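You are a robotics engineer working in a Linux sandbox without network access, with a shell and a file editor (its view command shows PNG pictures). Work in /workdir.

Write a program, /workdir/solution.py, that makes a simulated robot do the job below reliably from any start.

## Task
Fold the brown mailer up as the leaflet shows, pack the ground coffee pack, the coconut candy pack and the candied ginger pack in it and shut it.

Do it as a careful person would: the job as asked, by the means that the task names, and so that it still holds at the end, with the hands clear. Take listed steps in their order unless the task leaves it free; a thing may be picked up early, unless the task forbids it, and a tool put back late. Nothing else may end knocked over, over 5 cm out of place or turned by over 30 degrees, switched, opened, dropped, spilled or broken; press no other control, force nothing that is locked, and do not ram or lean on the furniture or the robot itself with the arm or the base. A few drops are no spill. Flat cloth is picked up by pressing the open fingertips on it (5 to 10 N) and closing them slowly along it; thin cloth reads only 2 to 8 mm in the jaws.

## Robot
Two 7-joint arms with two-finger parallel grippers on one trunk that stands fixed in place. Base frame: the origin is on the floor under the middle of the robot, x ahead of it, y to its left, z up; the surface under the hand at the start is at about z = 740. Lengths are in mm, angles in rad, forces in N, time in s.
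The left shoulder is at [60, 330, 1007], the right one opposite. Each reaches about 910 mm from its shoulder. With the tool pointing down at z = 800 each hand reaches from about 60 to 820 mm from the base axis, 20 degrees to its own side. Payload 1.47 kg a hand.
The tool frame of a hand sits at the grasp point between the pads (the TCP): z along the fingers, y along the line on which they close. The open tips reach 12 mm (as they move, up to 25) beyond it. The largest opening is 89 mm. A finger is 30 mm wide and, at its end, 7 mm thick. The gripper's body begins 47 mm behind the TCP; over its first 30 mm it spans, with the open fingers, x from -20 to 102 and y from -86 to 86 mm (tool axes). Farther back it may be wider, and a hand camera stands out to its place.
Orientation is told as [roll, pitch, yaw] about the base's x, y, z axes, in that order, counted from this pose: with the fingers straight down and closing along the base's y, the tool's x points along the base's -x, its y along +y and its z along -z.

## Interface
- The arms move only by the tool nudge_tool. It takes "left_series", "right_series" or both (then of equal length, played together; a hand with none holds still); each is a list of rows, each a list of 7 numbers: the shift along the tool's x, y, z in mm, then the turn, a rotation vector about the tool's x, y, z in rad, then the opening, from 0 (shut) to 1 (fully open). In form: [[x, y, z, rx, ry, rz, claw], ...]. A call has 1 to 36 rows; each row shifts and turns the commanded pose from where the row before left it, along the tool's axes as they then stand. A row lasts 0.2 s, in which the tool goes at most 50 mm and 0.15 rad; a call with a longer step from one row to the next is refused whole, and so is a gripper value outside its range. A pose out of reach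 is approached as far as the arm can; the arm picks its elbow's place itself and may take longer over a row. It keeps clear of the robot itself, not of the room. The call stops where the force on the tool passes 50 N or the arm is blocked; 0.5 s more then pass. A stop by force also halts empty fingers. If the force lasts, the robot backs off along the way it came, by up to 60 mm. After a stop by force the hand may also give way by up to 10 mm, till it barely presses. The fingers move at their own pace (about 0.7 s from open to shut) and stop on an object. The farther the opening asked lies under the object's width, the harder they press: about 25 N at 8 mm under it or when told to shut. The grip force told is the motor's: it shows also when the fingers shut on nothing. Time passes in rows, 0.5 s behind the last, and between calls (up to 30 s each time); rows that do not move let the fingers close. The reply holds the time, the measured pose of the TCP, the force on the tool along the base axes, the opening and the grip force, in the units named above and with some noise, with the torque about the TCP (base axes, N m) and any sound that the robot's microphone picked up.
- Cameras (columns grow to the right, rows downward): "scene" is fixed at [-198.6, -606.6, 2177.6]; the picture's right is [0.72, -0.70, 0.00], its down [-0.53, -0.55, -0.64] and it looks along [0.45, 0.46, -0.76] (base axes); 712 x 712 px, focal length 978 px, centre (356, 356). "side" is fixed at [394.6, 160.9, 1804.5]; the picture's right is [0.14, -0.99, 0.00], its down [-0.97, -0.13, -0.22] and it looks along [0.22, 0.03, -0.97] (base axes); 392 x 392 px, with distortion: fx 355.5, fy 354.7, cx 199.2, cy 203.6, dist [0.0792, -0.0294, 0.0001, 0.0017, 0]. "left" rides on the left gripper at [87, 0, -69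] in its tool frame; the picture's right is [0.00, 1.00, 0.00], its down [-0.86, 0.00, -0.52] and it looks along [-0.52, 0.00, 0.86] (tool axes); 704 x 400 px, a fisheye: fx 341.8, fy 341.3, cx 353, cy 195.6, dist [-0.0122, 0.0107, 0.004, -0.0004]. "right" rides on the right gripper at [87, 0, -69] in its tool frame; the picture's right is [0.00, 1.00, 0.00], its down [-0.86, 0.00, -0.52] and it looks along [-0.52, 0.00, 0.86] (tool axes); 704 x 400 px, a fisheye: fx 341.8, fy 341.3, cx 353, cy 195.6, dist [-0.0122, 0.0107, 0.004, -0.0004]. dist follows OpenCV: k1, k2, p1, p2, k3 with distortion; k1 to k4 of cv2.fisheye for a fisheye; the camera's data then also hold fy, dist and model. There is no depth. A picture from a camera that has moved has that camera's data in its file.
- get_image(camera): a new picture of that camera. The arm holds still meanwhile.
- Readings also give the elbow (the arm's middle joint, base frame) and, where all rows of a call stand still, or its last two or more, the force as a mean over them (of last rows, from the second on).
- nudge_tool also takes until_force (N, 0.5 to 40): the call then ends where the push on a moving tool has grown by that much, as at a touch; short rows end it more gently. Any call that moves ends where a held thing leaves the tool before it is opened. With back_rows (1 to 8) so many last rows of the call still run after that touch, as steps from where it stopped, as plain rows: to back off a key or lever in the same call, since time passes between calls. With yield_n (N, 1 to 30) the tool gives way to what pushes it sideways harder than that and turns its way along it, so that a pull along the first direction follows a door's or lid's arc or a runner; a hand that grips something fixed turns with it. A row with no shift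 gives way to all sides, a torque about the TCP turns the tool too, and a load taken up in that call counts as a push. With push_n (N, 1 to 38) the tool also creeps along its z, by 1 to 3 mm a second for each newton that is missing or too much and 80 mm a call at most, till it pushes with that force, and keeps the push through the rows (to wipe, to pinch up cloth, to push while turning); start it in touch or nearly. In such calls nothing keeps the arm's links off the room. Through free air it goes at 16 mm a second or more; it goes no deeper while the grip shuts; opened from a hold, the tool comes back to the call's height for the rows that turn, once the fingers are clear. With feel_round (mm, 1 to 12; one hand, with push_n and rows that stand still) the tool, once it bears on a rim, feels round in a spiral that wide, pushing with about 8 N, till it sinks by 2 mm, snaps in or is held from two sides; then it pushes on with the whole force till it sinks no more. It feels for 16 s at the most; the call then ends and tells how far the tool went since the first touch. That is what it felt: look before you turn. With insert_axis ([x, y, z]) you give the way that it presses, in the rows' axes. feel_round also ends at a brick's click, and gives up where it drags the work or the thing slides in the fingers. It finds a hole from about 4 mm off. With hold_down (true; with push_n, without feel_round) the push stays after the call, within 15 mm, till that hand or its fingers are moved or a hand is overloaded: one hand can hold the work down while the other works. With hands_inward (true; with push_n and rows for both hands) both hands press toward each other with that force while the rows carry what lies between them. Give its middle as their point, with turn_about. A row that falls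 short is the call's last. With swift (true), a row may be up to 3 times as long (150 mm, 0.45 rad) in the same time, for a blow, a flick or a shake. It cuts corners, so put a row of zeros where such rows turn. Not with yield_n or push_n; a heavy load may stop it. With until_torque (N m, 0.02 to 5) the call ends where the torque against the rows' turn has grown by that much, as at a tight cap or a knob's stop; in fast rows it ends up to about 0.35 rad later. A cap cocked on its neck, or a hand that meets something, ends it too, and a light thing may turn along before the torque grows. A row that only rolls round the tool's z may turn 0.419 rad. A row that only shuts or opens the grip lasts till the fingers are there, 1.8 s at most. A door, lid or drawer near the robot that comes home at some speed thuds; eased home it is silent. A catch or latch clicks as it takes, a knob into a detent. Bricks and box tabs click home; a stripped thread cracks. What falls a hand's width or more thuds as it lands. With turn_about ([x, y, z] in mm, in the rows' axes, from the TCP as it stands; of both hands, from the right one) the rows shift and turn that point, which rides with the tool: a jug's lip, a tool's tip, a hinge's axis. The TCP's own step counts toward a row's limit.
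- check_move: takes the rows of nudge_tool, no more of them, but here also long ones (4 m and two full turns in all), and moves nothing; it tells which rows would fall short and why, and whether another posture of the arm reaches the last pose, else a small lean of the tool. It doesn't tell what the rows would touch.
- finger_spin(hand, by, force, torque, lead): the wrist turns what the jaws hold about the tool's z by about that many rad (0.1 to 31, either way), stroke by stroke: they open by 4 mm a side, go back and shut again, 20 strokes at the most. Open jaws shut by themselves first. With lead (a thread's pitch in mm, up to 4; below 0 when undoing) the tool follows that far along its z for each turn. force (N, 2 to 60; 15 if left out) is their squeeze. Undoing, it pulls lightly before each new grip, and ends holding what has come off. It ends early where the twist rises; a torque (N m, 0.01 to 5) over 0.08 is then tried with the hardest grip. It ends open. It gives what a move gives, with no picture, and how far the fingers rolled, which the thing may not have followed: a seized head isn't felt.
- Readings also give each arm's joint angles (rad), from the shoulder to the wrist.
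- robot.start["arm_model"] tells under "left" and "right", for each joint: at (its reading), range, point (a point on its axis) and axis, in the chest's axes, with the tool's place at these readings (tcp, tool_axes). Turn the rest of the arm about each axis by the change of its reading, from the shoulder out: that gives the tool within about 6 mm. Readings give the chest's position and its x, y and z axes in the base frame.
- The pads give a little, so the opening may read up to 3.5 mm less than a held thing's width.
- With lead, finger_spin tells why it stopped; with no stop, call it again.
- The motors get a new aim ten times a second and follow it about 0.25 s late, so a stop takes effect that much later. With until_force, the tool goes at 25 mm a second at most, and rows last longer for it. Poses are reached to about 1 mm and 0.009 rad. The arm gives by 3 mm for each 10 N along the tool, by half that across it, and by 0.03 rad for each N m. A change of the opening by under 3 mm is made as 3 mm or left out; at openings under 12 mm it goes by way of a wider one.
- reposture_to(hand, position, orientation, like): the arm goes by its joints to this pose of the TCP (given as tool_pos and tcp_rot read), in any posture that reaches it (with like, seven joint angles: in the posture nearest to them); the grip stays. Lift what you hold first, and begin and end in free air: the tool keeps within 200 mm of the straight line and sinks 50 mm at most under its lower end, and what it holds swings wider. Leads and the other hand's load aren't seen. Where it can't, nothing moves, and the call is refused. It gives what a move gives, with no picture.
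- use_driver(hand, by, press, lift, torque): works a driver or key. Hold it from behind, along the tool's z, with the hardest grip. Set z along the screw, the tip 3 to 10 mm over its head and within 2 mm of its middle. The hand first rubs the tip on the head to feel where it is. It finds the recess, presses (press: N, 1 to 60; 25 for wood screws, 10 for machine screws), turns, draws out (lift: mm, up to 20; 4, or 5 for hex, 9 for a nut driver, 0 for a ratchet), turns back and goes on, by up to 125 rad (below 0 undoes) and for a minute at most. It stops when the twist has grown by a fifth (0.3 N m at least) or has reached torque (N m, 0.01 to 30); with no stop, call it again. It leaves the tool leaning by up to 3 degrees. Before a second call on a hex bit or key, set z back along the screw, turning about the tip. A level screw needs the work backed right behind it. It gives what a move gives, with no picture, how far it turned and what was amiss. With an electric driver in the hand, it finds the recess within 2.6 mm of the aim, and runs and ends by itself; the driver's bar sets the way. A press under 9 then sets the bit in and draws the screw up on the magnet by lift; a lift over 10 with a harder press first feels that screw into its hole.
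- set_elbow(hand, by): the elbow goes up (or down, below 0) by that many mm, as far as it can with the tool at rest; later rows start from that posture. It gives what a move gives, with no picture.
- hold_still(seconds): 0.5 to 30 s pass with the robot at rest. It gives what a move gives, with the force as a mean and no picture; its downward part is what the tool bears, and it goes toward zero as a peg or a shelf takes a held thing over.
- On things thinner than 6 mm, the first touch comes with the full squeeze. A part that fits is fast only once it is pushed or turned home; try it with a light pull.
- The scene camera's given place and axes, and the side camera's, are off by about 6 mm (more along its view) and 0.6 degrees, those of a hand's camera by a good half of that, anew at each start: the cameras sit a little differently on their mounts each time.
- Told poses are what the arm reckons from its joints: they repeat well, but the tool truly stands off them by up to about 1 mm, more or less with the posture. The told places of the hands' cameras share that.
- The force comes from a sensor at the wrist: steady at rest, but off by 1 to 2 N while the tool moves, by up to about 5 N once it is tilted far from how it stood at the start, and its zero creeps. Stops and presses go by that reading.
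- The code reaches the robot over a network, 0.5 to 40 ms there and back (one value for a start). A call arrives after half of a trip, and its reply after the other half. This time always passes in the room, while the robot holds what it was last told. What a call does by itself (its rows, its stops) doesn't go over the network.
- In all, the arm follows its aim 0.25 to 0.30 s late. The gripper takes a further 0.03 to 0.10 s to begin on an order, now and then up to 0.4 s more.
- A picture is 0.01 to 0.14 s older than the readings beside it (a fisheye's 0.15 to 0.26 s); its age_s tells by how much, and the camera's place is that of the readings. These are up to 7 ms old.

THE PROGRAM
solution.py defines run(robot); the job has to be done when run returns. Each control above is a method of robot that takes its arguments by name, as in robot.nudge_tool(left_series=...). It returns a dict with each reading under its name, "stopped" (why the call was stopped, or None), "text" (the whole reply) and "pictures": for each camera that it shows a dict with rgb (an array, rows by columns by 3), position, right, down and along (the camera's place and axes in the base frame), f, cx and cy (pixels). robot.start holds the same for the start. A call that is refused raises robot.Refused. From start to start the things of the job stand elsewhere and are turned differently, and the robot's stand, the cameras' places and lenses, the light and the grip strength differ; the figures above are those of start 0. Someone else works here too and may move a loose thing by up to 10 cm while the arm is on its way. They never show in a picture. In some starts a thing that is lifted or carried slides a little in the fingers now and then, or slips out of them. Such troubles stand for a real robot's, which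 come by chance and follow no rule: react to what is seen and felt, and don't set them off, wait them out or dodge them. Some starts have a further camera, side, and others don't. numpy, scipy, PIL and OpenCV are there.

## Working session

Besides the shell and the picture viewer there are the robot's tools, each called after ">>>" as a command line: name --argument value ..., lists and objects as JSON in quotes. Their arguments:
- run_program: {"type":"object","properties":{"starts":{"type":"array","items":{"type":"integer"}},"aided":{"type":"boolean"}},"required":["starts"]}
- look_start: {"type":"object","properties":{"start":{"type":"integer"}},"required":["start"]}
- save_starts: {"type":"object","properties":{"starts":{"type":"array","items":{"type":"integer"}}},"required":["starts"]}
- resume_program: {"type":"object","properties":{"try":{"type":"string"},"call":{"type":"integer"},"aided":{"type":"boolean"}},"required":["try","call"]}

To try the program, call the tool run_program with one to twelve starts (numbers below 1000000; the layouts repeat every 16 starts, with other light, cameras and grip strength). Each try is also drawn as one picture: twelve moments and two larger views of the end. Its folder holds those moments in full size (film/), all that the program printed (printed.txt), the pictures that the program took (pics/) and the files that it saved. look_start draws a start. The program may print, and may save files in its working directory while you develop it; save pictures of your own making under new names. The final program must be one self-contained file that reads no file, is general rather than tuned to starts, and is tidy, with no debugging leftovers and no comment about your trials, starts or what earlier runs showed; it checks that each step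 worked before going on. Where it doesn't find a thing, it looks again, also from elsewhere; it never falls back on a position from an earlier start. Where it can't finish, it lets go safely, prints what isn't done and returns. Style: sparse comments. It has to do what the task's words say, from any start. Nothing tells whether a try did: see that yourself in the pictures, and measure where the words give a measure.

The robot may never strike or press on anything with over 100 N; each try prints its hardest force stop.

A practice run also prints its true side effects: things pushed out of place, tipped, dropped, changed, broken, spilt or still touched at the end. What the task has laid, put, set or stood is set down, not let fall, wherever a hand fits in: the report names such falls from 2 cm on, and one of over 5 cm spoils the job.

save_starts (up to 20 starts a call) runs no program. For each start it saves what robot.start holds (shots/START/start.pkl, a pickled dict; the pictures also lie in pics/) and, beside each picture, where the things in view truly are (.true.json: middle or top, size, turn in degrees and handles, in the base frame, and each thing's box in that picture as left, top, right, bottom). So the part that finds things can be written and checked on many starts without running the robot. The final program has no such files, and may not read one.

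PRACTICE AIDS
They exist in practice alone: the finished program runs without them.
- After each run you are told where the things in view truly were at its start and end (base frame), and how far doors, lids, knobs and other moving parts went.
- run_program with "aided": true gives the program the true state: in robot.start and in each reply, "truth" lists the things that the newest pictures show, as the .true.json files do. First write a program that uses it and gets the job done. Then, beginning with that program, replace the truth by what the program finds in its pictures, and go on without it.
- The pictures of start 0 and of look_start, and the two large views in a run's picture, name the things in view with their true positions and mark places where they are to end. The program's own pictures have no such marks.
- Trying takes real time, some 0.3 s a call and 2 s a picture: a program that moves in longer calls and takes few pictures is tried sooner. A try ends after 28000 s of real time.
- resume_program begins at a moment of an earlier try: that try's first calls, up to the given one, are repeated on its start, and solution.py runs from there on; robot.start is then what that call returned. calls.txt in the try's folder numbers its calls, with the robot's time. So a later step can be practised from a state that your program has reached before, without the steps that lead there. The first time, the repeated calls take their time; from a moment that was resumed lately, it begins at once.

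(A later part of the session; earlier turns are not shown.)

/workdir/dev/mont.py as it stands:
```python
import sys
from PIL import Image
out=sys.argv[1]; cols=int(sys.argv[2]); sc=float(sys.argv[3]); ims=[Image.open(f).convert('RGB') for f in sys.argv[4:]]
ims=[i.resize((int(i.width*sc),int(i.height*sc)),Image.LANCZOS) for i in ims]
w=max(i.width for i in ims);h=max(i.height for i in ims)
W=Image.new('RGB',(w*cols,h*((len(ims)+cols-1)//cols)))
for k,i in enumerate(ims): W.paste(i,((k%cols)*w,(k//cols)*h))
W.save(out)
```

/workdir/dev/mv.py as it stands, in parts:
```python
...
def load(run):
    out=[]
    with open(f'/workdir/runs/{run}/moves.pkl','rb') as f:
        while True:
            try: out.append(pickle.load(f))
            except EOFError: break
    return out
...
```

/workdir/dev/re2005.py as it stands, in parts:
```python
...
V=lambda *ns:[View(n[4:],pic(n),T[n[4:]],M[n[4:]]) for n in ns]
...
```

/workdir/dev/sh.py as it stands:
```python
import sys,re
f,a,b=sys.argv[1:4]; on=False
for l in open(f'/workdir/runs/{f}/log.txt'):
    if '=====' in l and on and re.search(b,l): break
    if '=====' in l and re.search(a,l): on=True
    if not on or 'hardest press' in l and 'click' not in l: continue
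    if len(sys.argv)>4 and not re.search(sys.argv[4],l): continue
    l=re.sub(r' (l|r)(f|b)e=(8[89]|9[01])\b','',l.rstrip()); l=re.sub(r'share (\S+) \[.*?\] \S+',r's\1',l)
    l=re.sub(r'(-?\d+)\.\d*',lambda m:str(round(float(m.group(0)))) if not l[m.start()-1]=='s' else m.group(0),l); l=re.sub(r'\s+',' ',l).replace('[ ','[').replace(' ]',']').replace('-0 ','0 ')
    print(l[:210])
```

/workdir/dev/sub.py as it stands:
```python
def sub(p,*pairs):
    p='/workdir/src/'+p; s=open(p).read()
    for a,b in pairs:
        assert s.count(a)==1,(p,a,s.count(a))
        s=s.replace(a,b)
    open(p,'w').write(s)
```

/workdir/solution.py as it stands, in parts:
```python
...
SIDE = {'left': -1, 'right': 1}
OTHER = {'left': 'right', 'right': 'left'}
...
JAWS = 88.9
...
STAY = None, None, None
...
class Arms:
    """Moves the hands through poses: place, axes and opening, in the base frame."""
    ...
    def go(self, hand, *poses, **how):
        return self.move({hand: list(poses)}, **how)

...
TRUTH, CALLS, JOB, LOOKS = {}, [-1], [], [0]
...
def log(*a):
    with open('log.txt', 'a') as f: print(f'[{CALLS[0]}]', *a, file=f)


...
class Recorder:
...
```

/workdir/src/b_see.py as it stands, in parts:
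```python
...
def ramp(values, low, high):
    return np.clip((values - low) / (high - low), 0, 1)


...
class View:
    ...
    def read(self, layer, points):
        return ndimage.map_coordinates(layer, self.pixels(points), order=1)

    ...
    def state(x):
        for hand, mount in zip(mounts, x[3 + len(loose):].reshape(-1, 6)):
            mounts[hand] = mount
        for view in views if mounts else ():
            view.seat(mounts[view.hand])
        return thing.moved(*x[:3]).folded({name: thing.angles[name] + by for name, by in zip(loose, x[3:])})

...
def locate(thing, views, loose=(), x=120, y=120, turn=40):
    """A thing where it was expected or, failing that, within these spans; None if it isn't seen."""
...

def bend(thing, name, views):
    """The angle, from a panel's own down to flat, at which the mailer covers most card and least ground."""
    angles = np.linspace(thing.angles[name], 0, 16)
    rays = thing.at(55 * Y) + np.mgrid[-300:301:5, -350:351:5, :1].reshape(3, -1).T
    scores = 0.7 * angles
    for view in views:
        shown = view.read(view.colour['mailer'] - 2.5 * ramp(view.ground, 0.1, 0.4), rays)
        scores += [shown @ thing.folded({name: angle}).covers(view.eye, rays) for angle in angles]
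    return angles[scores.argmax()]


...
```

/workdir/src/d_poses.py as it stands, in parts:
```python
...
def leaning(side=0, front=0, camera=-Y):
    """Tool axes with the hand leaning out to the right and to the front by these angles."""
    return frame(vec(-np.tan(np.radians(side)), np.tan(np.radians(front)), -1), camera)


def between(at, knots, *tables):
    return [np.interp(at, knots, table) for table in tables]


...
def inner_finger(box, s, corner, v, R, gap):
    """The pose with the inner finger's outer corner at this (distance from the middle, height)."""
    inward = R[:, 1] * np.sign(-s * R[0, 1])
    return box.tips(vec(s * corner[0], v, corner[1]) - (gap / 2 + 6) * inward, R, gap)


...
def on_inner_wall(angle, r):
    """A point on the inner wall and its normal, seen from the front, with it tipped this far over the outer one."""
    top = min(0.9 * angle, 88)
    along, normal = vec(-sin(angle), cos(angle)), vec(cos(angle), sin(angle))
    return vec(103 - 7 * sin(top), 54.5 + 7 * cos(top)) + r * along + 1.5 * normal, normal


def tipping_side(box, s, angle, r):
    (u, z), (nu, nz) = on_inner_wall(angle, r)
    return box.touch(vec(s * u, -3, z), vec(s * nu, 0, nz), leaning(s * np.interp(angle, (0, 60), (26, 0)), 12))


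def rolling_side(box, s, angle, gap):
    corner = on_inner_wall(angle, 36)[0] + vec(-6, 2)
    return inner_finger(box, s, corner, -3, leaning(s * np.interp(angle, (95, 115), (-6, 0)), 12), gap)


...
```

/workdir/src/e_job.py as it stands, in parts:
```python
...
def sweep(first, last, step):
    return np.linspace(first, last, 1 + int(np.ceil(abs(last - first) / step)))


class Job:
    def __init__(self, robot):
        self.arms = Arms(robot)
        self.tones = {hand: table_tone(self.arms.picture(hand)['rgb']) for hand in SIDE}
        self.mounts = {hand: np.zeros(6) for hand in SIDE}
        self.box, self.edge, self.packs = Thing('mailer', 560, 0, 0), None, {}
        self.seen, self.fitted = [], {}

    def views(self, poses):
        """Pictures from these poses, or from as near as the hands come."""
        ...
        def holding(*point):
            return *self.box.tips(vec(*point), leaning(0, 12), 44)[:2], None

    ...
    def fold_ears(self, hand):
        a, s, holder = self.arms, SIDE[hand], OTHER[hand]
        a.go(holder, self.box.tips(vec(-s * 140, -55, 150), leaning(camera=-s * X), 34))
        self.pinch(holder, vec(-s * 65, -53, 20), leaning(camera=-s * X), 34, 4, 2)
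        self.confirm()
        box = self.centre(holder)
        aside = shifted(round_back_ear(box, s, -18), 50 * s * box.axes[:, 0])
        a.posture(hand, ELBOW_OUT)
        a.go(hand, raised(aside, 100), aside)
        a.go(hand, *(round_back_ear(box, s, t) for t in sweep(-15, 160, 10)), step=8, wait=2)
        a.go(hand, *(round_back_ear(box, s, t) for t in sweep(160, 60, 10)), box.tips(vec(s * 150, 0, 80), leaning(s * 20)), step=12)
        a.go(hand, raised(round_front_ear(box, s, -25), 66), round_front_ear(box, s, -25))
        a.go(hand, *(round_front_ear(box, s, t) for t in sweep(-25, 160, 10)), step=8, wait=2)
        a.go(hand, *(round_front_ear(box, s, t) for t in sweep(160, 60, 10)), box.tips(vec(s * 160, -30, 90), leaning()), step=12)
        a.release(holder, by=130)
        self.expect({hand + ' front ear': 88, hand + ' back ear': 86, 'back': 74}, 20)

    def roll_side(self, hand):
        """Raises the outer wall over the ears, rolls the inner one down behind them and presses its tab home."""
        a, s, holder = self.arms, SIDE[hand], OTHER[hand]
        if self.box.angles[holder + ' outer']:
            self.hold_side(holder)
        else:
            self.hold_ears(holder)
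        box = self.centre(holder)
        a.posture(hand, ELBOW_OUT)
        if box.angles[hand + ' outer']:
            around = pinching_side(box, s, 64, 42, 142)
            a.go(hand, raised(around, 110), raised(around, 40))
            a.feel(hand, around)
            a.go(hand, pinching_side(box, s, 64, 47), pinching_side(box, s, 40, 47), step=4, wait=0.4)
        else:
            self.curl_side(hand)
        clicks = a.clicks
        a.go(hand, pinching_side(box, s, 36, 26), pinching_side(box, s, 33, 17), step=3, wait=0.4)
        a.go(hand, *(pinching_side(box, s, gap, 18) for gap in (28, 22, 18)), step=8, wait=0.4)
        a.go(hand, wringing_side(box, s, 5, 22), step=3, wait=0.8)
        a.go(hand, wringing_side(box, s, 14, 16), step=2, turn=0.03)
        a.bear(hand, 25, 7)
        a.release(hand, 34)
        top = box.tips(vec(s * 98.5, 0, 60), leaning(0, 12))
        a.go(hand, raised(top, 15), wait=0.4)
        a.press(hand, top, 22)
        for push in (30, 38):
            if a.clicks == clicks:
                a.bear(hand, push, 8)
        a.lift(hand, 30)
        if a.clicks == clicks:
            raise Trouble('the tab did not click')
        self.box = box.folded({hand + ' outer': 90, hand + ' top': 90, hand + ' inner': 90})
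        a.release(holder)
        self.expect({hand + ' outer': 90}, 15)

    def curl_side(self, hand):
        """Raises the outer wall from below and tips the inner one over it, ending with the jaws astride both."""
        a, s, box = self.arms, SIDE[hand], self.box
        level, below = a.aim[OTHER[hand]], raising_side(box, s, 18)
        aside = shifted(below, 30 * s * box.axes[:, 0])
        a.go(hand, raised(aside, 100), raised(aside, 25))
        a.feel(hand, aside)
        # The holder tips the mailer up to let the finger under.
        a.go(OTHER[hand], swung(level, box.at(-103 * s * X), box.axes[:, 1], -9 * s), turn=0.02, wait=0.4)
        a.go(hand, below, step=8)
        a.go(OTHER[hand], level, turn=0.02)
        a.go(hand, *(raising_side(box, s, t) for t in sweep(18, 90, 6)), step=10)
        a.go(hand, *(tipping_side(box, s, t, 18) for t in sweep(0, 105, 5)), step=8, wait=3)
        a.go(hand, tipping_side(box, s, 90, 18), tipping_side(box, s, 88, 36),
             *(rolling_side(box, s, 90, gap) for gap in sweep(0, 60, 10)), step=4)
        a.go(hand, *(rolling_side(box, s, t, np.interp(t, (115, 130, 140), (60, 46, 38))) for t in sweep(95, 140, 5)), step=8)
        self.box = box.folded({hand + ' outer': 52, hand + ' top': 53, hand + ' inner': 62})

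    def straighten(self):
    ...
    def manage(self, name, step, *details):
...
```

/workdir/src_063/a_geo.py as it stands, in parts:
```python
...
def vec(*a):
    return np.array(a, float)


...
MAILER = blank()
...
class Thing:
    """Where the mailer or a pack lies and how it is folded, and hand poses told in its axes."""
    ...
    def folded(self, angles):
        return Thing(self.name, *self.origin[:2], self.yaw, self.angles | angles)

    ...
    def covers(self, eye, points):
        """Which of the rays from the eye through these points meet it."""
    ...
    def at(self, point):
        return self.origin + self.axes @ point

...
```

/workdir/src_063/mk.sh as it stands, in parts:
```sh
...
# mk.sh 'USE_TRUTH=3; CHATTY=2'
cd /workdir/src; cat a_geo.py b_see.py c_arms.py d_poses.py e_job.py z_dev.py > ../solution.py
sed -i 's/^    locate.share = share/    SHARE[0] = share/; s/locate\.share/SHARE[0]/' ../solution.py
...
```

>>> resume_program --try "066_start2005" --call 360 --aided true

```text
start 2005: the program ran to its end; ended at 653 s after 6 calls; force stops 0; side effects: sh box right front ear is still touched; sh box right back ear is still touched; sh box left side is still touched; sh box left inner is still touched; picture: runs/070_start2005/film.png
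truly, at the start (base frame, mm): brown mailer middle [612.0, 123.0, 741.0], turned 13.0 degrees; ground coffee pack middle [626.0, 475.0, 751.0], turned -90.0 degrees; brown mailer inside top [611.0, 127.0, 743.0], turned 13.0 degrees; coconut candy pack middle [710.0, -220.0, 751.0], turned 70.0 degrees; candied ginger pack middle [638.0, -69.0, 751.0], turned -73.0 degrees; brown mailer tuck flap middle [561.0, 345.0, 741.0], turned to -0.0 degrees (shut 90.0, open 0.0); brown mailer left lid wing middle [469.0, 249.0, 741.0], turned to 0.0 degrees (shut 90.0, open 0.0); brown mailer lid middle [577.0, 274.0, 741.0], turned to -0.0 degrees (shut 90.0, open 0.0); brown mailer left back ear middle [476.0, 170.0, 741.0], turned to 0.0 degrees (shut 90.0, open 0.0); brown mailer back wall middle [594.0, 200.0, 741.0], turned to -0.0 degrees (shut 90.0, open 0.0); brown mailer right lid wing middle [685.0, 300.0, 741.0], turned to 0.0 degrees (shut 90.0, open 0.0); brown mailer left front ear middle [510.0, 21.0, 741.0], turned to -0.0 degrees (shut 90.0, open 0.0); brown mailer left inner wall middle [428.0, 81.0, 741.0], turned to -0.0 degrees (shut 90.0, open 0.0); brown mailer left wall top middle [456.0, 87.0, 741.0], turned to -0.0 degrees (shut 90.0, open 0.0); brown mailer left outer wall middle [486.0, 94.0, 741.0], turned to -0.0 degrees (shut 90.0, open 0.0); brown mailer right back ear middle [714.0, 226.0, 741.0], turned to 0.0 degrees (shut 90.0, open 0.0)
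truly, at the end (base frame, mm): brown mailer middle [538.0, -50.0, 742.0], turned -90.0 degrees; ground coffee pack middle [499.0, 460.0, 751.0], turned -90.0 degrees; brown mailer inside top [542.0, -50.0, 743.0], turned -90.0 degrees; coconut candy pack middle [499.0, -419.0, 751.0], turned 70.0 degrees; candied ginger pack middle [600.0, -419.0, 751.0], turned -73.0 degrees; brown mailer left inner wall middle [538.0, 33.0, 771.0], turned to 50.7 degrees (shut 90.0, open 0.0); brown mailer left wall top middle [538.0, 49.0, 794.0], turned to 99.2 degrees (shut 90.0, open 0.0); brown mailer left outer wall middle [538.0, 53.0, 768.0], turned to 90.5 degrees (shut 90.0, open 0.0); brown mailer left front ear middle [509.0, 50.0, 766.0], turned to 90.0 degrees (shut 90.0, open 0.0); brown mailer right front ear middle [509.0, -150.0, 766.0], turned to 90.8 degrees (shut 90.0, open 0.0); brown mailer right back ear middle [567.0, -150.0, 767.0], turned to 90.8 degrees (shut 90.0, open 0.0); brown mailer right outer wall middle [538.0, -180.0, 742.0], turned to 0.9 degrees (shut 90.0, open 0.0); brown mailer right wall top middle [538.0, -210.0, 742.0], turned to 1.1 degrees (shut 90.0, open 0.0); brown mailer right lid wing middle [589.0, -161.0, 845.0], turned to 1.3 degrees (shut 90.0, open 0.0); brown mailer left lid wing middle [589.0, 61.0, 845.0], turned to 0.1 degrees (shut 90.0, open 0.0); brown mailer right inner wall middle [538.0, -239.0, 744.0], turned to 0.4 degrees (shut 90.0, open 0.0)
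truly, parts that move: brown mailer tuck flap turns from 90 (shut) to 0 (open) degrees: -0 at the start, -0 to -0 on the way, -0 at the end; brown mailer left lid wing turns from 90 (shut) to 0 (open) degrees: 0 at the start, 0 to 0.1 on the way, 0.1 at the end; brown mailer lid turns from 90 (shut) to 0 (open) degrees: -0 at the start, -0 to -0 on the way, -0 at the end; brown mailer left back ear turns from 90 (shut) to 0 (open) degrees: 0 at the start, 0 to 90 on the way, 90 at the end; brown mailer back wall turns from 90 (shut) to 0 (open) degrees: -0 at the start, -0 to -0 on the way, -0 at the end; brown mailer right lid wing turns from 90 (shut) to 0 (open) degrees: 0 at the start, 0 to 1.3 on the way, 1.3 at the end; brown mailer left front ear turns from 90 (shut) to 0 (open) degrees: -0 at the start, -0 to 90 on the way, 90 at the end; brown mailer left inner wall turns from 90 (shut) to 0 (open) degrees: -0 at the start, -0 to 50.7 on the way, 50.7 at the end
t: 652.8
left_tool_pos: [532.9, 38.0, 781.5]
left_tcp_rot: [0.004, -0.208, 0.005]
left_wrist_force: [-0.9, 1.9, 2.2]
left_mean force: [-1.09, 2.02, 2.66]
left_torque: [0.16, -0.18, 0.04]
left_gripper_width: 31.9
left_grip_force: 2.4
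left_joint angles: [-0.239, 0.703, 0.892, 1.983, -1.026, 0.75, -1.859]
left_elbow: [278.0, 341.2, 1209.0]
right_tool_pos: [537.7, -150.0, 780.7]
right_tcp_rot: [0.003, -0.199, 0.0]
right_wrist_force: [-0.2, -2.3, 0.5]
right_mean force: [0.03, -2.33, 0.69]
right_torque: [-0.2, -0.23, -0.08]
right_gripper_width: 3.2
right_grip_force: 24.8
right_joint angles: [0.187, 0.356, 0.171, 2.25, -0.344, 0.372, -2.491]
right_elbow: [206.0, -293.0, 1264.0]
left joints allow a turn about the tool's z of: [1.222, -6.283]
chest position: [0.0, 0.1, 1007.1]
chest axes: [[1.0, 0.0, 0.0], [0.0, 1.0, 0.0], [0.0, 0.0, 1.0]]
l:[-88.6  -0.7  17.4] F[-1.9 -0.9  2.2] w31.9 r:[99.5  3.8 16.6] F[ 2.3 -0.2  0.5] w3.2
{'name': 'brown mailer', 'centre': [538.0, -50.0, 742.0], 'size': [206.0, 103.0, 3.0], 'yaw': -90.0, 'tilt': 0, 'foot_top_z': [740.0, 743.0], 'call': 6} f=90 lfe=90 lbe=90 lo=90 lt=99 li=51 rfe=91 rbe=91
```

```bash
cd /workdir && ls runs/070_start2005/film runs/070_start2005/pics runs/069_start2005/pics; python3 - <<'E'
from PIL import Image
import glob
a=Image.open('runs/066_start2005/film/08_652s.png'); print(a.size)
b=Image.open(sorted(glob.glob('runs/070_start2005/pics/*scene.png'))[-1]); c=Image.open(sorted(glob.glob('runs/069_start2005/pics/*scene.png'))[-1])
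out=Image.new('RGB',(1500,750))
for i,im in enumerate((a,c,b)):
    k=im.size[0]/712
    out.paste(im.crop([int(v*k) for v in (400,250,530,445)]).resize((500,750),Image.LANCZOS),(500*i,0))
out.save('/tmp/m.png')
E
```

```text
runs/069_start2005/pics:
408_left.json
408_left.png
409_right.json
409_right.png
410_scene.json
410_scene.png
411_left.json
411_left.png
412_right.json
412_right.png
413_side.json
413_side.png

runs/070_start2005/film:
00_648s.png
01_648s.png
02_648s.png
03_653s.png
04_653s.png
05_653s.png
06_653s.png
07_653s.png
08_653s.png
09_653s.png
10_653s.png
11_653s.png

runs/070_start2005/pics:
410_left.json
410_left.png
411_right.json
411_right.png
412_scene.json
412_scene.png
413_left.json
413_left.png
414_right.json
414_right.png
415_side.json
415_side.png
(640, 400)
```

View /tmp/m.png

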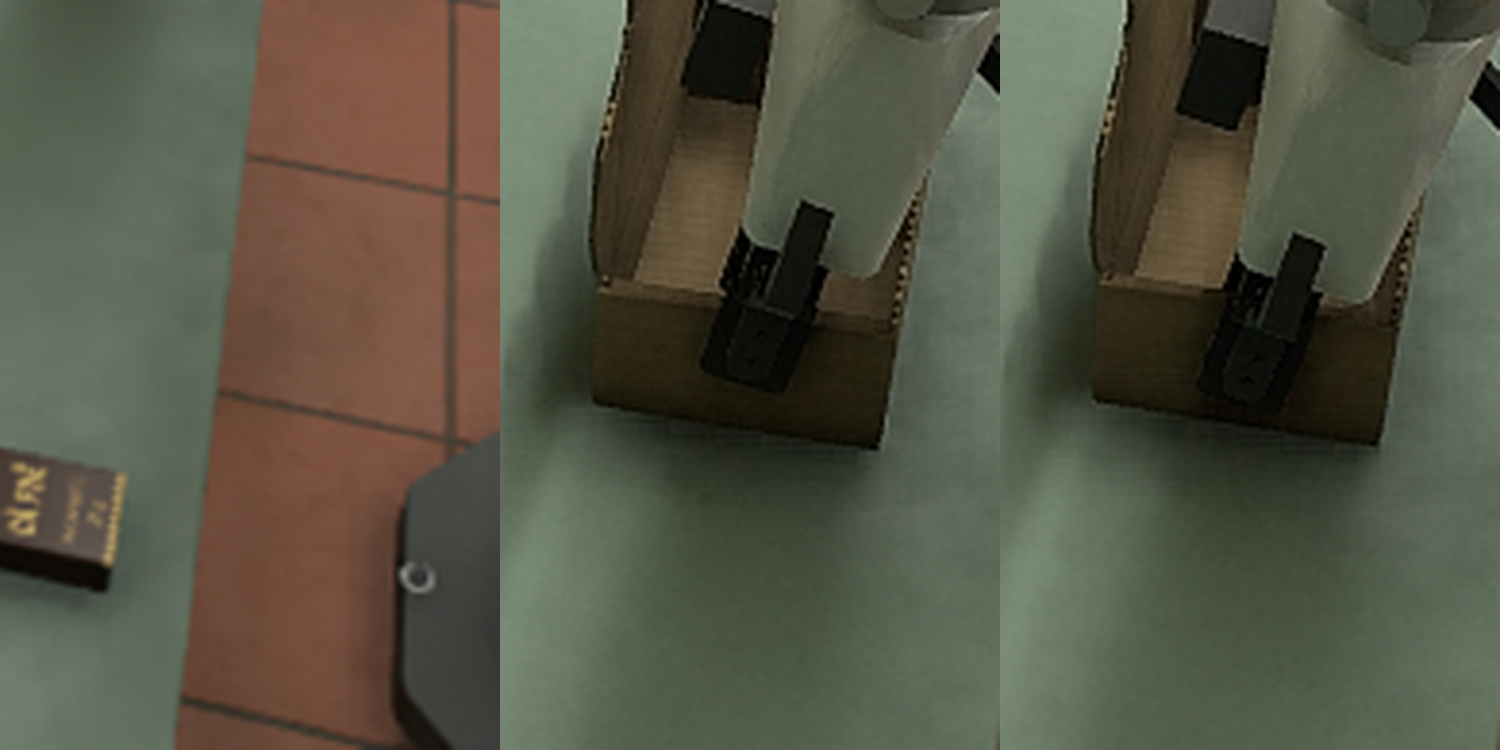

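```bash
cd /workdir && python3 - <<'E'
from PIL import Image
import glob
a=Image.open('runs/066_start2005/film/08_652s.png'); b=Image.open('runs/070_start2005/film/11_653s.png'); c=Image.open('runs/070_start2005/film/00_648s.png')
out=Image.new('RGB',(1500,750))
for i,im in enumerate((a,c,b)):
    k=400/712
    out.paste(im.crop([120+int(400*k),int(230*k),120+int(530*k),int(425*k)]).resize((500,750),Image.BICUBIC).point(lambda v:min(255,int(255*(v/255)**0.6))),(500*i,0))
out.save('/tmp/m.png')
E
```

```text
(no output)
```

View /tmp/m.png

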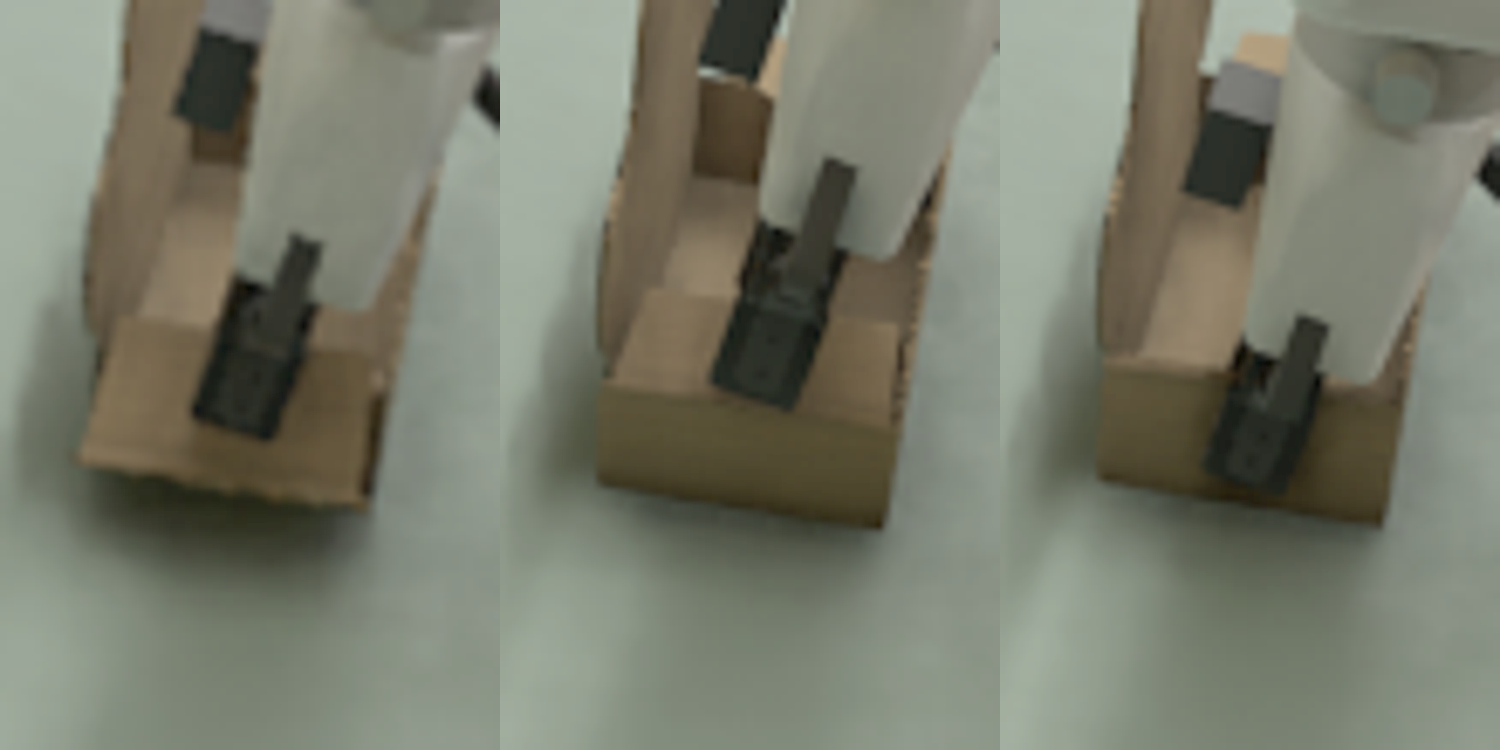

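```bash
cd /workdir && cp -r src src_066
cat >> dev/re2005.py <<'E'
def agreement(things, views):
    rays = things[0].at(55 * Y) + np.mgrid[-300:301:5, -350:351:5, :1].reshape(3, -1).T
    shown = [view.read(view.colour['mailer'] - 2.5 * ramp(view.ground, 0.1, 0.4), rays) for view in views]
    return sum(vec(*(card @ thing.covers(view.eye, rays) for thing in things)) for card, view in zip(shown, views))
import time
for pair in (('361_left','362_right'),('421_left','422_right'),('481_left','482_right'),('541_left','542_right'),('615_left','616_right')):
    v=V(*pair)
    for pre in ((44,50,5),(52,53,62)):
        A2=A|dict(zip(('left outer','left top','left inner'),pre))
        loose={n:3 if A2.get(n)==90 else 8 if A2.get(n) else 2 for n in MAILER if n!='base'}
        b=locate(Thing('mailer',539,-50*(pair[0]>'4'),-90,A2),v,loose); b=b.folded(A2)
        t0=time.time()
        S=list(itertools.product((0,20,35,50,70,90),(0,50,90),(0,30,60,90)))
        sc=agreement([b.folded(dict(zip(('left outer','left top','left inner'),s))) for s in S],v)
        o=np.argsort(-sc)[:5]; print(pair[0],b.origin[:2],round(b.yaw,1),[(S[i],round(sc[i]-sc.max())) for i in o],round(sc[S.index((50,50,60))]-sc.max()),round(time.time()-t0,1))
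E
python3 dev/re2005.py | tail -10; python3 dev/mont.py /tmp/m.png 3 0.7 runs/066_start2005/pics/{481_left,541_left,615_left,482_right,542_right,616_right}.png
```

```text
361_left [539.    0.2] -90.3 [((0, 0, 0), 0), ((0, 90, 90), -314), ((0, 50, 60), -326), ((0, 0, 30), -327), ((0, 50, 90), -351)] -656 0.7
361_left [539.    0.1] -90.2 [((0, 0, 0), 0), ((0, 90, 90), -314), ((0, 0, 30), -324), ((0, 50, 60), -326), ((20, 90, 90), -351)] -656 0.7
421_left [544.3 -56.1] -91.7 [((50, 50, 30), 0), ((50, 0, 60), -75), ((50, 50, 90), -89), ((50, 0, 90), -118), ((35, 50, 30), -119)] -124 0.7
421_left [544.4 -56. ] -91.8 [((50, 50, 30), 0), ((50, 0, 60), -77), ((50, 50, 90), -87), ((35, 50, 30), -109), ((70, 50, 0), -116)] -124 0.7
481_left [545.5 -55.4] -92.3 [((50, 0, 60), 0), ((50, 50, 0), -65), ((35, 50, 30), -192), ((50, 50, 30), -219), ((50, 50, 90), -262)] -322 0.7
481_left [545.6 -55.2] -92.5 [((50, 0, 60), 0), ((50, 50, 0), -79), ((35, 50, 30), -187), ((50, 50, 30), -219), ((50, 50, 90), -265)] -320 0.8
541_left [546.6 -55.1] -92.8 [((50, 0, 60), 0), ((35, 50, 30), -112), ((50, 50, 30), -122), ((50, 50, 0), -122), ((50, 50, 90), -189)] -239 0.7
541_left [546.8 -55. ] -92.9 [((50, 0, 60), 0), ((35, 50, 30), -104), ((50, 50, 30), -120), ((50, 50, 0), -120), ((50, 50, 90), -192)] -238 0.7
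615_left [546.9 -54.9] -93.1 [((35, 50, 30), 0), ((20, 90, 0), -23), ((20, 0, 90), -101), ((35, 0, 90), -123), ((20, 50, 30), -140)] -365 0.7
615_left [547.2 -54.6] -93.3 [((35, 50, 30), 0), ((20, 90, 0), -22), ((20, 0, 90), -81), ((35, 0, 90), -114), ((20, 50, 30), -128)] -360 0.7
```

View /tmp/m.png

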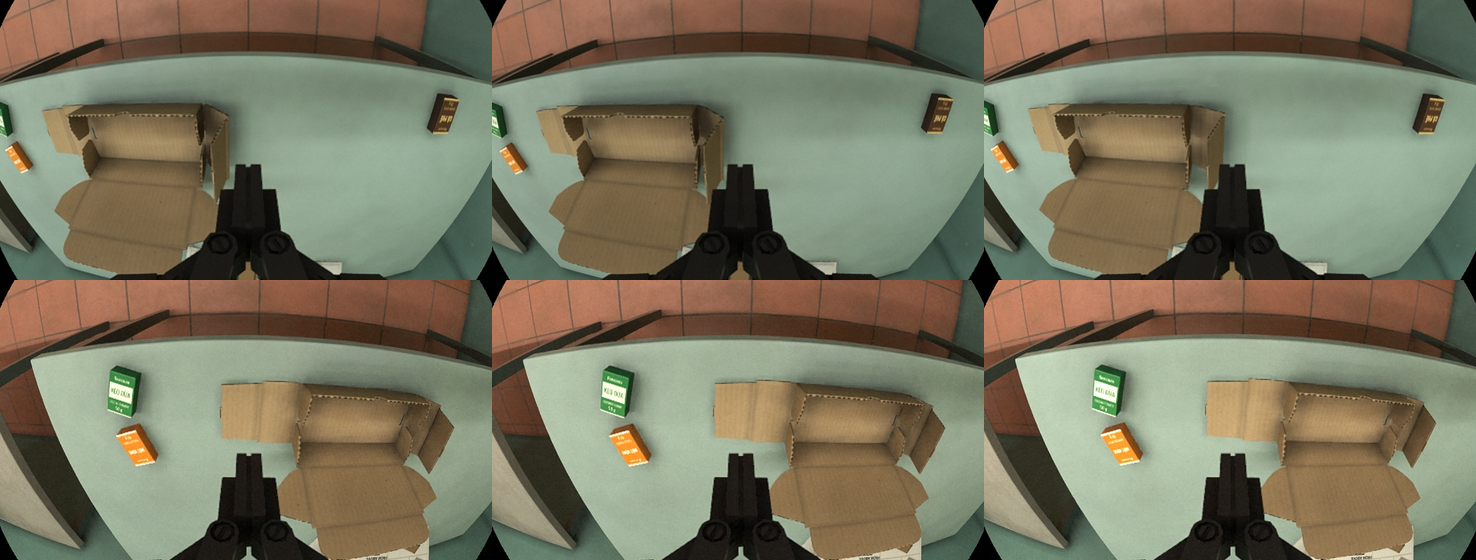

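```bash
cd /workdir && cat dev/sub.py && python3 - <<'E'
import sys; sys.path.insert(0,'dev')
from sub import sub
sub('d_poses.py', ('''def rolling_side(box, s, angle, gap):
    corner = on_inner_wall(angle, 36)[0] + vec(-6, 2)
    return inner_finger(box, s, corner, -3, leaning(s * np.interp(angle, (95, 115), (-6, 0)), 12), gap)
''','''def rolling_side(box, s, angle, gap=JAWS):
    """The inner finger rolls the inner wall down. The outer one sinks well outside the outer wall and closes in."""
    r, widest, side = between(angle, (90, 95, 105, 115, 130, 140), (30, 30, 33, 36, 36, 36), (70, 70, 46, 46, 42, 38),
                              (-6, 10, 6, 0, 0, 0))
    corner = on_inner_wall(angle, r)[0] + vec(-6, 2)
    return inner_finger(box, s, corner, -3, leaning(s * side, 12), min(gap, widest))
'''))
sub('b_see.py', ('''def bend(thing, name, views):
    """The angle, from a panel's own down to flat, at which the mailer covers most card and least ground."""
    angles = np.linspace(thing.angles[name], 0, 16)
    rays = thing.at(55 * Y) + np.mgrid[-300:301:5, -350:351:5, :1].reshape(3, -1).T
    scores = 0.7 * angles
    for view in views:
        shown = view.read(view.colour['mailer'] - 2.5 * ramp(view.ground, 0.1, 0.4), rays)
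        scores += [shown @ thing.folded({name: angle}).covers(view.eye, rays) for angle in angles]
    return angles[scores.argmax()]
''','''def agreement(box, folds, views):
    """How much card, less the ground, the mailer covers in the pictures with each of these folds."""
    rays = box.at(55 * Y) + np.mgrid[-300:301:5, -350:351:5, :1].reshape(3, -1).T
    scores = np.zeros(len(folds))
    for view in views:
        shown = view.read(view.colour['mailer'] - 2.5 * ramp(view.ground, 0.1, 0.4), rays)
        scores += [shown @ box.folded(fold).covers(view.eye, rays) for fold in folds]
    return scores


def bend(box, name, views):
    """The angle at which a panel is seen, from the one it should have down to flat."""
    angles = np.linspace(box.angles[name], 0, 16)
    return angles[np.argmax(0.7 * angles + agreement(box, [{name: angle} for angle in angles], views))]
'''))
sub('e_job.py', ('''class Job:
''','''def side_stages(hand):
    """How a side wall stands when it is let go on its way from flat to locked."""
    stages = (0, 0, 0), (45, 0, 0), (45, 50, 0), (50, 52, 25), (52, 53, 60), (90, 90, 90)
    return [{hand + ' outer': outer, hand + ' top': top, hand + ' inner': inner} for outer, top, inner in stages]


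class Job:
'''),
('''        a, s, holder = self.arms, SIDE[hand], OTHER[hand]
        if self.box.angles[holder + ' outer']:
''','''        a, s, holder, stages = self.arms, SIDE[hand], OTHER[hand], side_stages(hand)
        if self.box.angles[hand + ' outer']:
            self.box = self.box.folded(stages[agreement(self.box, stages, self.seen).argmax()])
        if self.box.angles[hand + ' outer'] == 90:
            return
        if self.box.angles[holder + ' outer']:
'''),
('''        if box.angles[hand + ' outer']:
            around''','''        if box.angles[hand + ' inner'] > 45:
            around'''),
('''        else:
            self.curl_side(hand)
        clicks = a.clicks
''','''        else:
            self.box = box.folded(stages[3])
            self.curl_side(hand)
        clicks = a.clicks
'''),
('''        self.box = box.folded({hand + ' outer': 90, hand + ' top': 90, hand + ' inner': 90})
''','''        self.box = box.folded(stages[-1])
'''),
('''        a.go(hand, tipping_side(box, s, 90, 18), tipping_side(box, s, 88, 36),
             *(rolling_side(box, s, 90, gap) for gap in sweep(0, 60, 10)), step=4)
        a.go(hand, *(rolling_side(box, s, t, np.interp(t, (115, 130, 140), (60, 46, 38))) for t in sweep(95, 140, 5)), step=8)
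        self.box = box.folded({hand + ' outer': 52, hand + ' top': 53, hand + ' inner': 62})
''','''        a.go(hand, tipping_side(box, s, 90, 18), tipping_side(box, s, 88, 30),
             *(rolling_side(box, s, 90, gap) for gap in sweep(0, 70, 10)), step=4)
        a.feel(hand, *(rolling_side(box, s, t) for t in sweep(90, 140, 2.5)))
'''))
E
cat > dev/probe_side.py <<'E'

def probe_job(robot):
    st = pickle.load(open('/workdir/dev/re2005.pkl', 'rb'))
    job = Job(Recorder(robot)); JOB[:] = job, 'probe'
    job.tones, job.mounts, job.edge, job.box = st['tones'], st['mounts'], 429, Thing(*st['box'])
    a = job.arms
    a.holding.add('right'); a.aim['right'] = *a.aim['right'][:2], 0
    a.aim['left'] = *a.aim['left'][:2], 0
    log('===== probe')
    def once(hand): del job.hold_ears
    job.hold_ears = once
    return job
E
src/mk.sh "USE_TRUTH=0; CHATTY=2; RETRY=True" && cat dev/probe_side.py - >> solution.py <<'E'

_feel = Arms.feel
def feel(self, hand, *poses):
    if len(poses) < 10: return _feel(self, hand, *poses)
    for i, j in ((0, 3), (3, 5), (5, 7), (7, 11), (11, 17), (17, 21)):
        _feel(self, hand, *poses[i:j])
        self.go(hand, STAY, step=3)
Arms.feel = feel

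def run(robot):
    job = probe_job(robot)
    for hand in SIDE: job.manage('fold ' + hand, job.roll_side, hand)
E
```

```text
def sub(p,*pairs):
    p='/workdir/src/'+p; s=open(p).read()
    for a,b in pairs:
        assert s.count(a)==1,(p,a,s.count(a))
        s=s.replace(a,b)
    open(p,'w').write(s)
ok
```

>>> resume_program --try "066_start2005" --call 347 --aided true

```text
start 2005: the program ran to its end; ended at 806 s after 190 calls; force stops 0; side effects: none; picture: runs/071_start2005/film.png
truly, at the start (base frame, mm): brown mailer middle [612.0, 123.0, 741.0], turned 13.0 degrees; ground coffee pack middle [626.0, 475.0, 751.0], turned -90.0 degrees; brown mailer inside top [611.0, 127.0, 743.0], turned 13.0 degrees; coconut candy pack middle [710.0, -220.0, 751.0], turned 70.0 degrees; candied ginger pack middle [638.0, -69.0, 751.0], turned -73.0 degrees; brown mailer tuck flap middle [561.0, 345.0, 741.0], turned to -0.0 degrees (shut 90.0, open 0.0); brown mailer left lid wing middle [469.0, 249.0, 741.0], turned to 0.0 degrees (shut 90.0, open 0.0); brown mailer lid middle [577.0, 274.0, 741.0], turned to -0.0 degrees (shut 90.0, open 0.0); brown mailer left back ear middle [476.0, 170.0, 741.0], turned to 0.0 degrees (shut 90.0, open 0.0); brown mailer back wall middle [594.0, 200.0, 741.0], turned to -0.0 degrees (shut 90.0, open 0.0); brown mailer right lid wing middle [685.0, 300.0, 741.0], turned to 0.0 degrees (shut 90.0, open 0.0); brown mailer left front ear middle [510.0, 21.0, 741.0], turned to -0.0 degrees (shut 90.0, open 0.0); brown mailer left inner wall middle [428.0, 81.0, 741.0], turned to -0.0 degrees (shut 90.0, open 0.0); brown mailer left wall top middle [456.0, 87.0, 741.0], turned to -0.0 degrees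 (shut 90.0, open 0.0); brown mailer left outer wall middle [486.0, 94.0, 741.0], turned to -0.0 degrees (shut 90.0, open 0.0); brown mailer right back ear middle [714.0, 226.0, 741.0], turned to 0.0 degrees (shut 90.0, open 0.0)
truly, at the end (base frame, mm): brown mailer middle [536.0, 0.0, 741.0], turned -90.0 degrees; ground coffee pack middle [499.0, 460.0, 751.0], turned -90.0 degrees; brown mailer inside top [540.0, 0.0, 743.0], turned -90.0 degrees; coconut candy pack middle [499.0, -419.0, 751.0], turned 70.0 degrees; candied ginger pack middle [600.0, -419.0, 751.0], turned -73.0 degrees; brown mailer left lid wing middle [588.0, 111.0, 845.0], turned to 0.1 degrees (shut 90.0, open 0.0); brown mailer right lid wing middle [588.0, -111.0, 845.0], turned to 1.3 degrees (shut 90.0, open 0.0); brown mailer left wall top middle [536.0, 100.0, 794.0], turned to 92.6 degrees (shut 90.0, open 0.0); brown mailer right wall top middle [537.0, -100.0, 794.0], turned to 94.1 degrees (shut 90.0, open 0.0); brown mailer tuck flap middle [588.0, 0.0, 917.0], turned to 0.1 degrees (shut 90.0, open 0.0); brown mailer left front ear middle [507.0, 100.0, 767.0], turned to 89.4 degrees (shut 90.0, open 0.0); brown mailer right front ear middle [508.0, -100.0, 767.0], turned to 89.4 degrees (shut 90.0, open 0.0); brown mailer left outer wall middle [536.0, 103.0, 768.0], turned to 89.5 degrees (shut 90.0, open 0.0); brown mailer left inner wall middle [536.0, 96.0, 768.0], turned to 86.6 degrees (shut 90.0, open 0.0); brown mailer right outer wall middle [537.0, -104.0, 768.0], turned to 89.5 degrees (shut 90.0, open 0.0); brown mailer right inner wall middle [537.0, -97.0, 768.0], turned to 85.1 degrees (shut 90.0, open 0.0)
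truly, parts that move: brown mailer tuck flap turns from 90 (shut) to 0 (open) degrees: -0 at the start, -0 to 0.1 on the way, 0.1 at the end; brown mailer left lid wing turns from 90 (shut) to 0 (open) degrees: 0 at the start, 0 to 0.1 on the way, 0.1 at the end; brown mailer lid turns from 90 (shut) to 0 (open) degrees: -0 at the start, -0 to 0.6 on the way, 0.5 at the end; brown mailer left back ear turns from 90 (shut) to 0 (open) degrees: 0 at the start, 0 to 90 on the way, 89.4 at the end; brown mailer back wall turns from 90 (shut) to 0 (open) degrees: -0 at the start, -0 to 89.7 on the way, 89.6 at the end; brown mailer right lid wing turns from 90 (shut) to 0 (open) degrees: 0 at the start, 0 to 1.4 on the way, 1.3 at the end; brown mailer left front ear turns from 90 (shut) to 0 (open) degrees: -0 at the start, -0 to 90 on the way, 89.4 at the end; brown mailer left inner wall turns from 90 (shut) to 0 (open) degrees: -0 at the start, -0 to 110.3 on the way, 86.6 at the end
```

```bash
cd /workdir && r=$(ls runs | tail -1); python3 dev/sh.py $r probe zzz | sed 's/ [lr][fb]e=[0-9]*//g' | cut -c1-170
```

```text
[2] ===== probe
[2] ===== fold left t=614 edge 429 clicks 0
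[3] reposture left [-85 21 93 108 -22 74 -105] t 619
[6] curl_side:1166 t=623 l:[-240 -35 8] F[0 -1 -1] w0 r:[98 3 17] F[-1 0 0] w3
[10] curl_side:1169 t=627 l:[-210 -35 9] F[0 -1 0] w0 r:[101 3 18] F[0 0 1] w3 | [537, -50, 758] -90 9 f=90 b=90 ro=8
[14] curl_side:1171 t=635 l:[-111 -2 95] F[0 -1 0] w0 r:[98 3 17] F[0 0 0] w3 | [538, -48, 743] -90 0 lo=87 lt=6 li=6
[18] curl_side:1172 t=644 l:[-78 -2 55] F[1 -1 2] w0 r:[98 3 17] F[0 0 0] w3 | [537, -48, 742] -89 0 lo=90 lt=94 li=8
[21] curl_side:1173 t=648 l:[-101 -2 63] F[1 -1 0] w70 r:[98 4 17] F[-1 0 0] w3 | [538, -48, 742] -90 0 lo=81 lt=93 li=7
[22] curl_side:1175 t=650 l:[-100 -3 49] F[1 -1 1] w70 r:[98 3 17] F[0 0 1] w3
[25] curl_side:1175 t=650 l:[-100 -3 48] F[1 -1 1] w70 r:[98 3 17] F[-1 0 0] w3 | [537, -48, 742] -90 0 lo=82 lt=95 li=9
[26] curl_side:1175 t=652 l:[-95 -2 48] F[0 -1 2] w59 r:[98 3 17] F[0 0 0] w3
[29] curl_side:1175 t=652 l:[-94 -2 48] F[0 -2 2] w58 r:[98 4 17] F[0 0 1] w3 | [538, -48, 742] -90 0 lo=82 lt=92 li=16
[30] curl_side:1175 t=653 l:[-88 -2 46] F[-1 -1 2] w46 r:[99 4 17] F[1 0 0] w3
[33] curl_side:1175 t=654 l:[-88 -2 46] F[-1 -1 2] w46 r:[99 4 17] F[2 0 0] w3 | [538, -49, 742] -90 0 lo=83 lt=89 li=24
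[34] curl_side:1175 t=655 l:[-86 -2 42] F[1 -1 0] w46 r:[98 3 17] F[-1 0 0] w3
[37] curl_side:1175 t=656 l:[-86 -2 42] F[1 -1 0] w46 r:[98 4 17] F[-1 0 1] w3 | [538, -48, 742] -90 0 lo=88 lt=98 li=18
[38] curl_side:1175 t=658 l:[-89 -2 34] F[1 -1 2] w43 r:[98 3 17] F[-1 0 1] w3
[41] curl_side:1175 t=658 l:[-89 -3 34] F[1 -1 1] w43 r:[98 3 17] F[-1 -1 0] w3 | [538, -48, 742] -90 0 lo=88 lt=99 li=29
[42] curl_side:1175 t=660 l:[-91 -2 29] F[3 -1 0] w38 r:[97 3 17] F[-2 0 0] w3
[45] curl_side:1175 t=661 l:[-91 -2 29] F[3 -1 0] w38 r:[97 3 17] F[-3 0 0] w3 | [538, -47, 742] -90 0 lo=88 lt=98 li=38
[48] roll_side:1141 t=663 l:[-90 -2 16] F[-1 -1 2] w32 r:[98 4 17] F[2 0 0] w3 | [538, -49, 742] -90 0 lo=89 lt=99 li=52
[51] roll_side:1142 t=665 l:[-97 -2 17] F[-1 -1 -1] w20 r:[98 4 17] F[1 0 0] w3 | [538, -48, 742] -90 0 lo=89 lt=82 li=85
[54] roll_side:1143 t=667 l:[-101 -2 22] F[-1 -1 2] w10 r:[98 4 17] F[2 0 0] w3 | [538, -49, 745] -90 2 lo=90 lt=70 li=110
[55] note: ['heard: click']
[57] roll_side:1144 t=669 l:[-104 -1 18] F[-3 -1 5] w16 r:[99 4 17] F[3 -1 1] w3 | [539, -49, 743] -90 1 lo=90 lt=81 li=100
[67] press:545 t=682 l:[-99 1 63] F[0 -1 -1] w0 r:[98 4 17] F[0 -1 1] w3
[79] reposture left [-12 1 11 109 0 70 -121] t 699
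[83] look1 mailer x2 s0.80 f=90 b=91 lo=88 lt=90 li=90 ERR [0 0] -1 TRUE f=90 b=89 lo=90 lt=94 li=85 tilt 0
[83] bend left outer 90 want 90 true 90 age 0
[86] truth [538 -48] -90 f=90 b=89 lo=90 lt=94 li=85 [('cof', -508, -38, 11, 0), ('coc', 371, -39, 11, -20), ('gin', 371, 61, 11, 17)]
[86] ===== fold right t=701 edge 429 clicks 1
[88] pinch:1002 t=706 l:[-100 -14 33] F[0 -1 -1] w28
[96] look2 mailer x1 s0.86 f=90 b=90 lo=89 lt=90 li=90 ERR [1 0] 0 TRUE f=90 b=89 lo=90 lt=94 li=86 tilt 0
[99] centre:1031 t=714 l:[-144 -15 32] F[1 -2 5] w10 | [537, -2, 742] -90 0 f=90 b=89 lo=90 lt=95 li=86
[102] look3 mailer x1 s0.89 f=90 b=90 lo=88 lt=90 li=90 ERR [1 0] 0 TRUE f=90 b=89 lo=90 lt=95 li=86 tilt 0
[103] reposture right [-84 21 93 108 -22 74 -105] t 720
[106] curl_side:1166 t=725 l:[-99 -14 32] F[0 -2 4] w10 r:[240 -35 10] F[0 0 1] w0
[110] curl_side:1169 t=729 l:[-104 -14 32] F[1 -1 3] w10 r:[210 -35 9] F[0 0 1] w0 | [538, 0, 757] -90 9 f=90 b=89 lo=90 lt=94 li=86
[114] curl_side:1171 t=737 l:[-100 -13 32] F[0 -1 4] w10 r:[110 -3 96] F[1 0 0] w0 | [538, 0, 742] -90 0 lo=90 lt=94 li=86 ro=86 rt=6 ri=6
[118] curl_side:1172 t=746 l:[-102 -13 32] F[-2 -1 3] w10 r:[77 -3 57] F[1 0 3] w0 | [538, 1, 742] -89 0 lo=90 lt=94 li=86 ro=90 rt=89 ri=8
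[121] curl_side:1173 t=750 l:[-101 -13 31] F[-1 -2 4] w10 r:[101 -3 64] F[0 -1 1] w70 | [538, 0, 742] -89 0 lo=90 lt=94 li=86 ro=82 rt=90 ri=8
[122] curl_side:1175 t=752 l:[-100 -14 31] F[-1 -1 4] w10 r:[100 -3 49] F[0 0 2] w70
[125] curl_side:1175 t=753 l:[-100 -14 31] F[-1 -2 3] w10 r:[100 -3 49] F[0 -1 2] w70 | [538, 0, 742] -90 0 lo=90 lt=94 li=86 ro=83 rt=95 ri=8
[126] curl_side:1175 t=754 l:[-100 -14 31] F[-1 -2 5] w10 r:[93 -3 49] F[1 0 3] w58
[129] curl_side:1175 t=754 l:[-100 -14 31] F[0 -1 3] w10 r:[93 -3 48] F[1 0 3] w58 | [538, 0, 742] -90 0 lo=90 lt=94 li=86 ro=82 rt=93 ri=13
[130] curl_side:1175 t=755 l:[-100 -14 31] F[0 -1 2] w10 r:[87 -3 47] F[2 0 3] w46
[133] curl_side:1175 t=756 l:[-100 -14 31] F[0 -1 3] w10 r:[87 -3 47] F[2 0 3] w46 | [538, 0, 742] -90 0 lo=90 lt=94 li=86 ro=83 rt=91 ri=20
[134] curl_side:1175 t=758 l:[-100 -14 31] F[0 -2 5] w10 r:[85 -3 43] F[-1 0 2] w46
[137] curl_side:1175 t=758 l:[-100 -14 31] F[-1 -2 5] w10 r:[86 -3 44] F[-1 0 2] w46 | [538, 0, 742] -89 0 lo=90 lt=94 li=86 ro=86 rt=92 ri=24
[138] curl_side:1175 t=760 l:[-100 -14 31] F[0 -2 3] w10 r:[88 -3 35] F[-1 0 2] w43
[141] curl_side:1175 t=761 l:[-100 -14 31] F[0 -2 4] w10 r:[88 -3 35] F[-1 0 2] w43 | [538, 0, 742] -89 0 lo=90 lt=94 li=86 ro=87 rt=91 ri=37
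[142] curl_side:1175 t=763 l:[-100 -14 31] F[0 -2 3] w10 r:[90 -3 30] F[-1 -1 1] w38
[145] curl_side:1175 t=763 l:[-100 -14 31] F[0 -2 3] w10 r:[90 -3 30] F[-1 -1 1] w38 | [538, -1, 742] -89 0 lo=90 lt=94 li=86 ro=88 rt=96 ri=40
[148] roll_side:1141 t=765 l:[-100 -14 31] F[-1 -2 4] w10 r:[88 -3 17] F[1 0 2] w32 | [537, 0, 742] -90 0 lo=90 lt=94 li=86 ro=90 rt=99 ri=50
[151] roll_side:1142 t=768 l:[-100 -14 31] F[-1 -2 5] w10 r:[95 -3 18] F[0 0 0] w18 | [537, 0, 742] -90 0 lo=90 lt=94 li=86 ro=89 rt=78 ri=90
[154] roll_side:1143 t=769 l:[-101 -14 31] F[-1 -1 3] w10 r:[100 -3 23] F[-2 -1 2] w10 | [538, 0, 744] -90 1 lo=90 lt=94 li=87 ro=90 rt=71 ri=110
[155] note: ['heard: click']
[157] roll_side:1144 t=771 l:[-100 -14 31] F[0 0 4] w10 r:[103 -2 19] F[1 -2 6] w16 | [538, 0, 742] -89 0 lo=90 lt=94 li=87 ro=90 rt=81 ri=100
[167] press:545 t=783 l:[-100 -15 30] F[0 -2 4] w10 r:[98 1 64] F[0 0 0] w0
[179] REFUSED reposture_to it found no way there; nothing moved
[180] reposture right [-84 21 93 108 -22 74 -104] t 799
[182] reposture right [-10 0 9 109 0 70 -121] t 803
[186] look4 mailer x2 s0.92 f=90 b=91 lo=87 lt=90 li=90 ro=88 rt=90 ri=90 ERR [1 -1] 0 TRUE f=90 b=90 lo=90 lt=93 li=87 ro=90 rt=94 ri=85 tilt 0
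[186] bend right outer 90 want 90 true 90 age 0
[189] truth [536 0] -90 f=90 b=90 lo=90 lt=93 li=87 ro=90 rt=94 ri=85 [('cof', -460, -35, 11, 0), ('coc', 418, -39, 11, -20), ('gin', 419, 61, 11, 17)]
```

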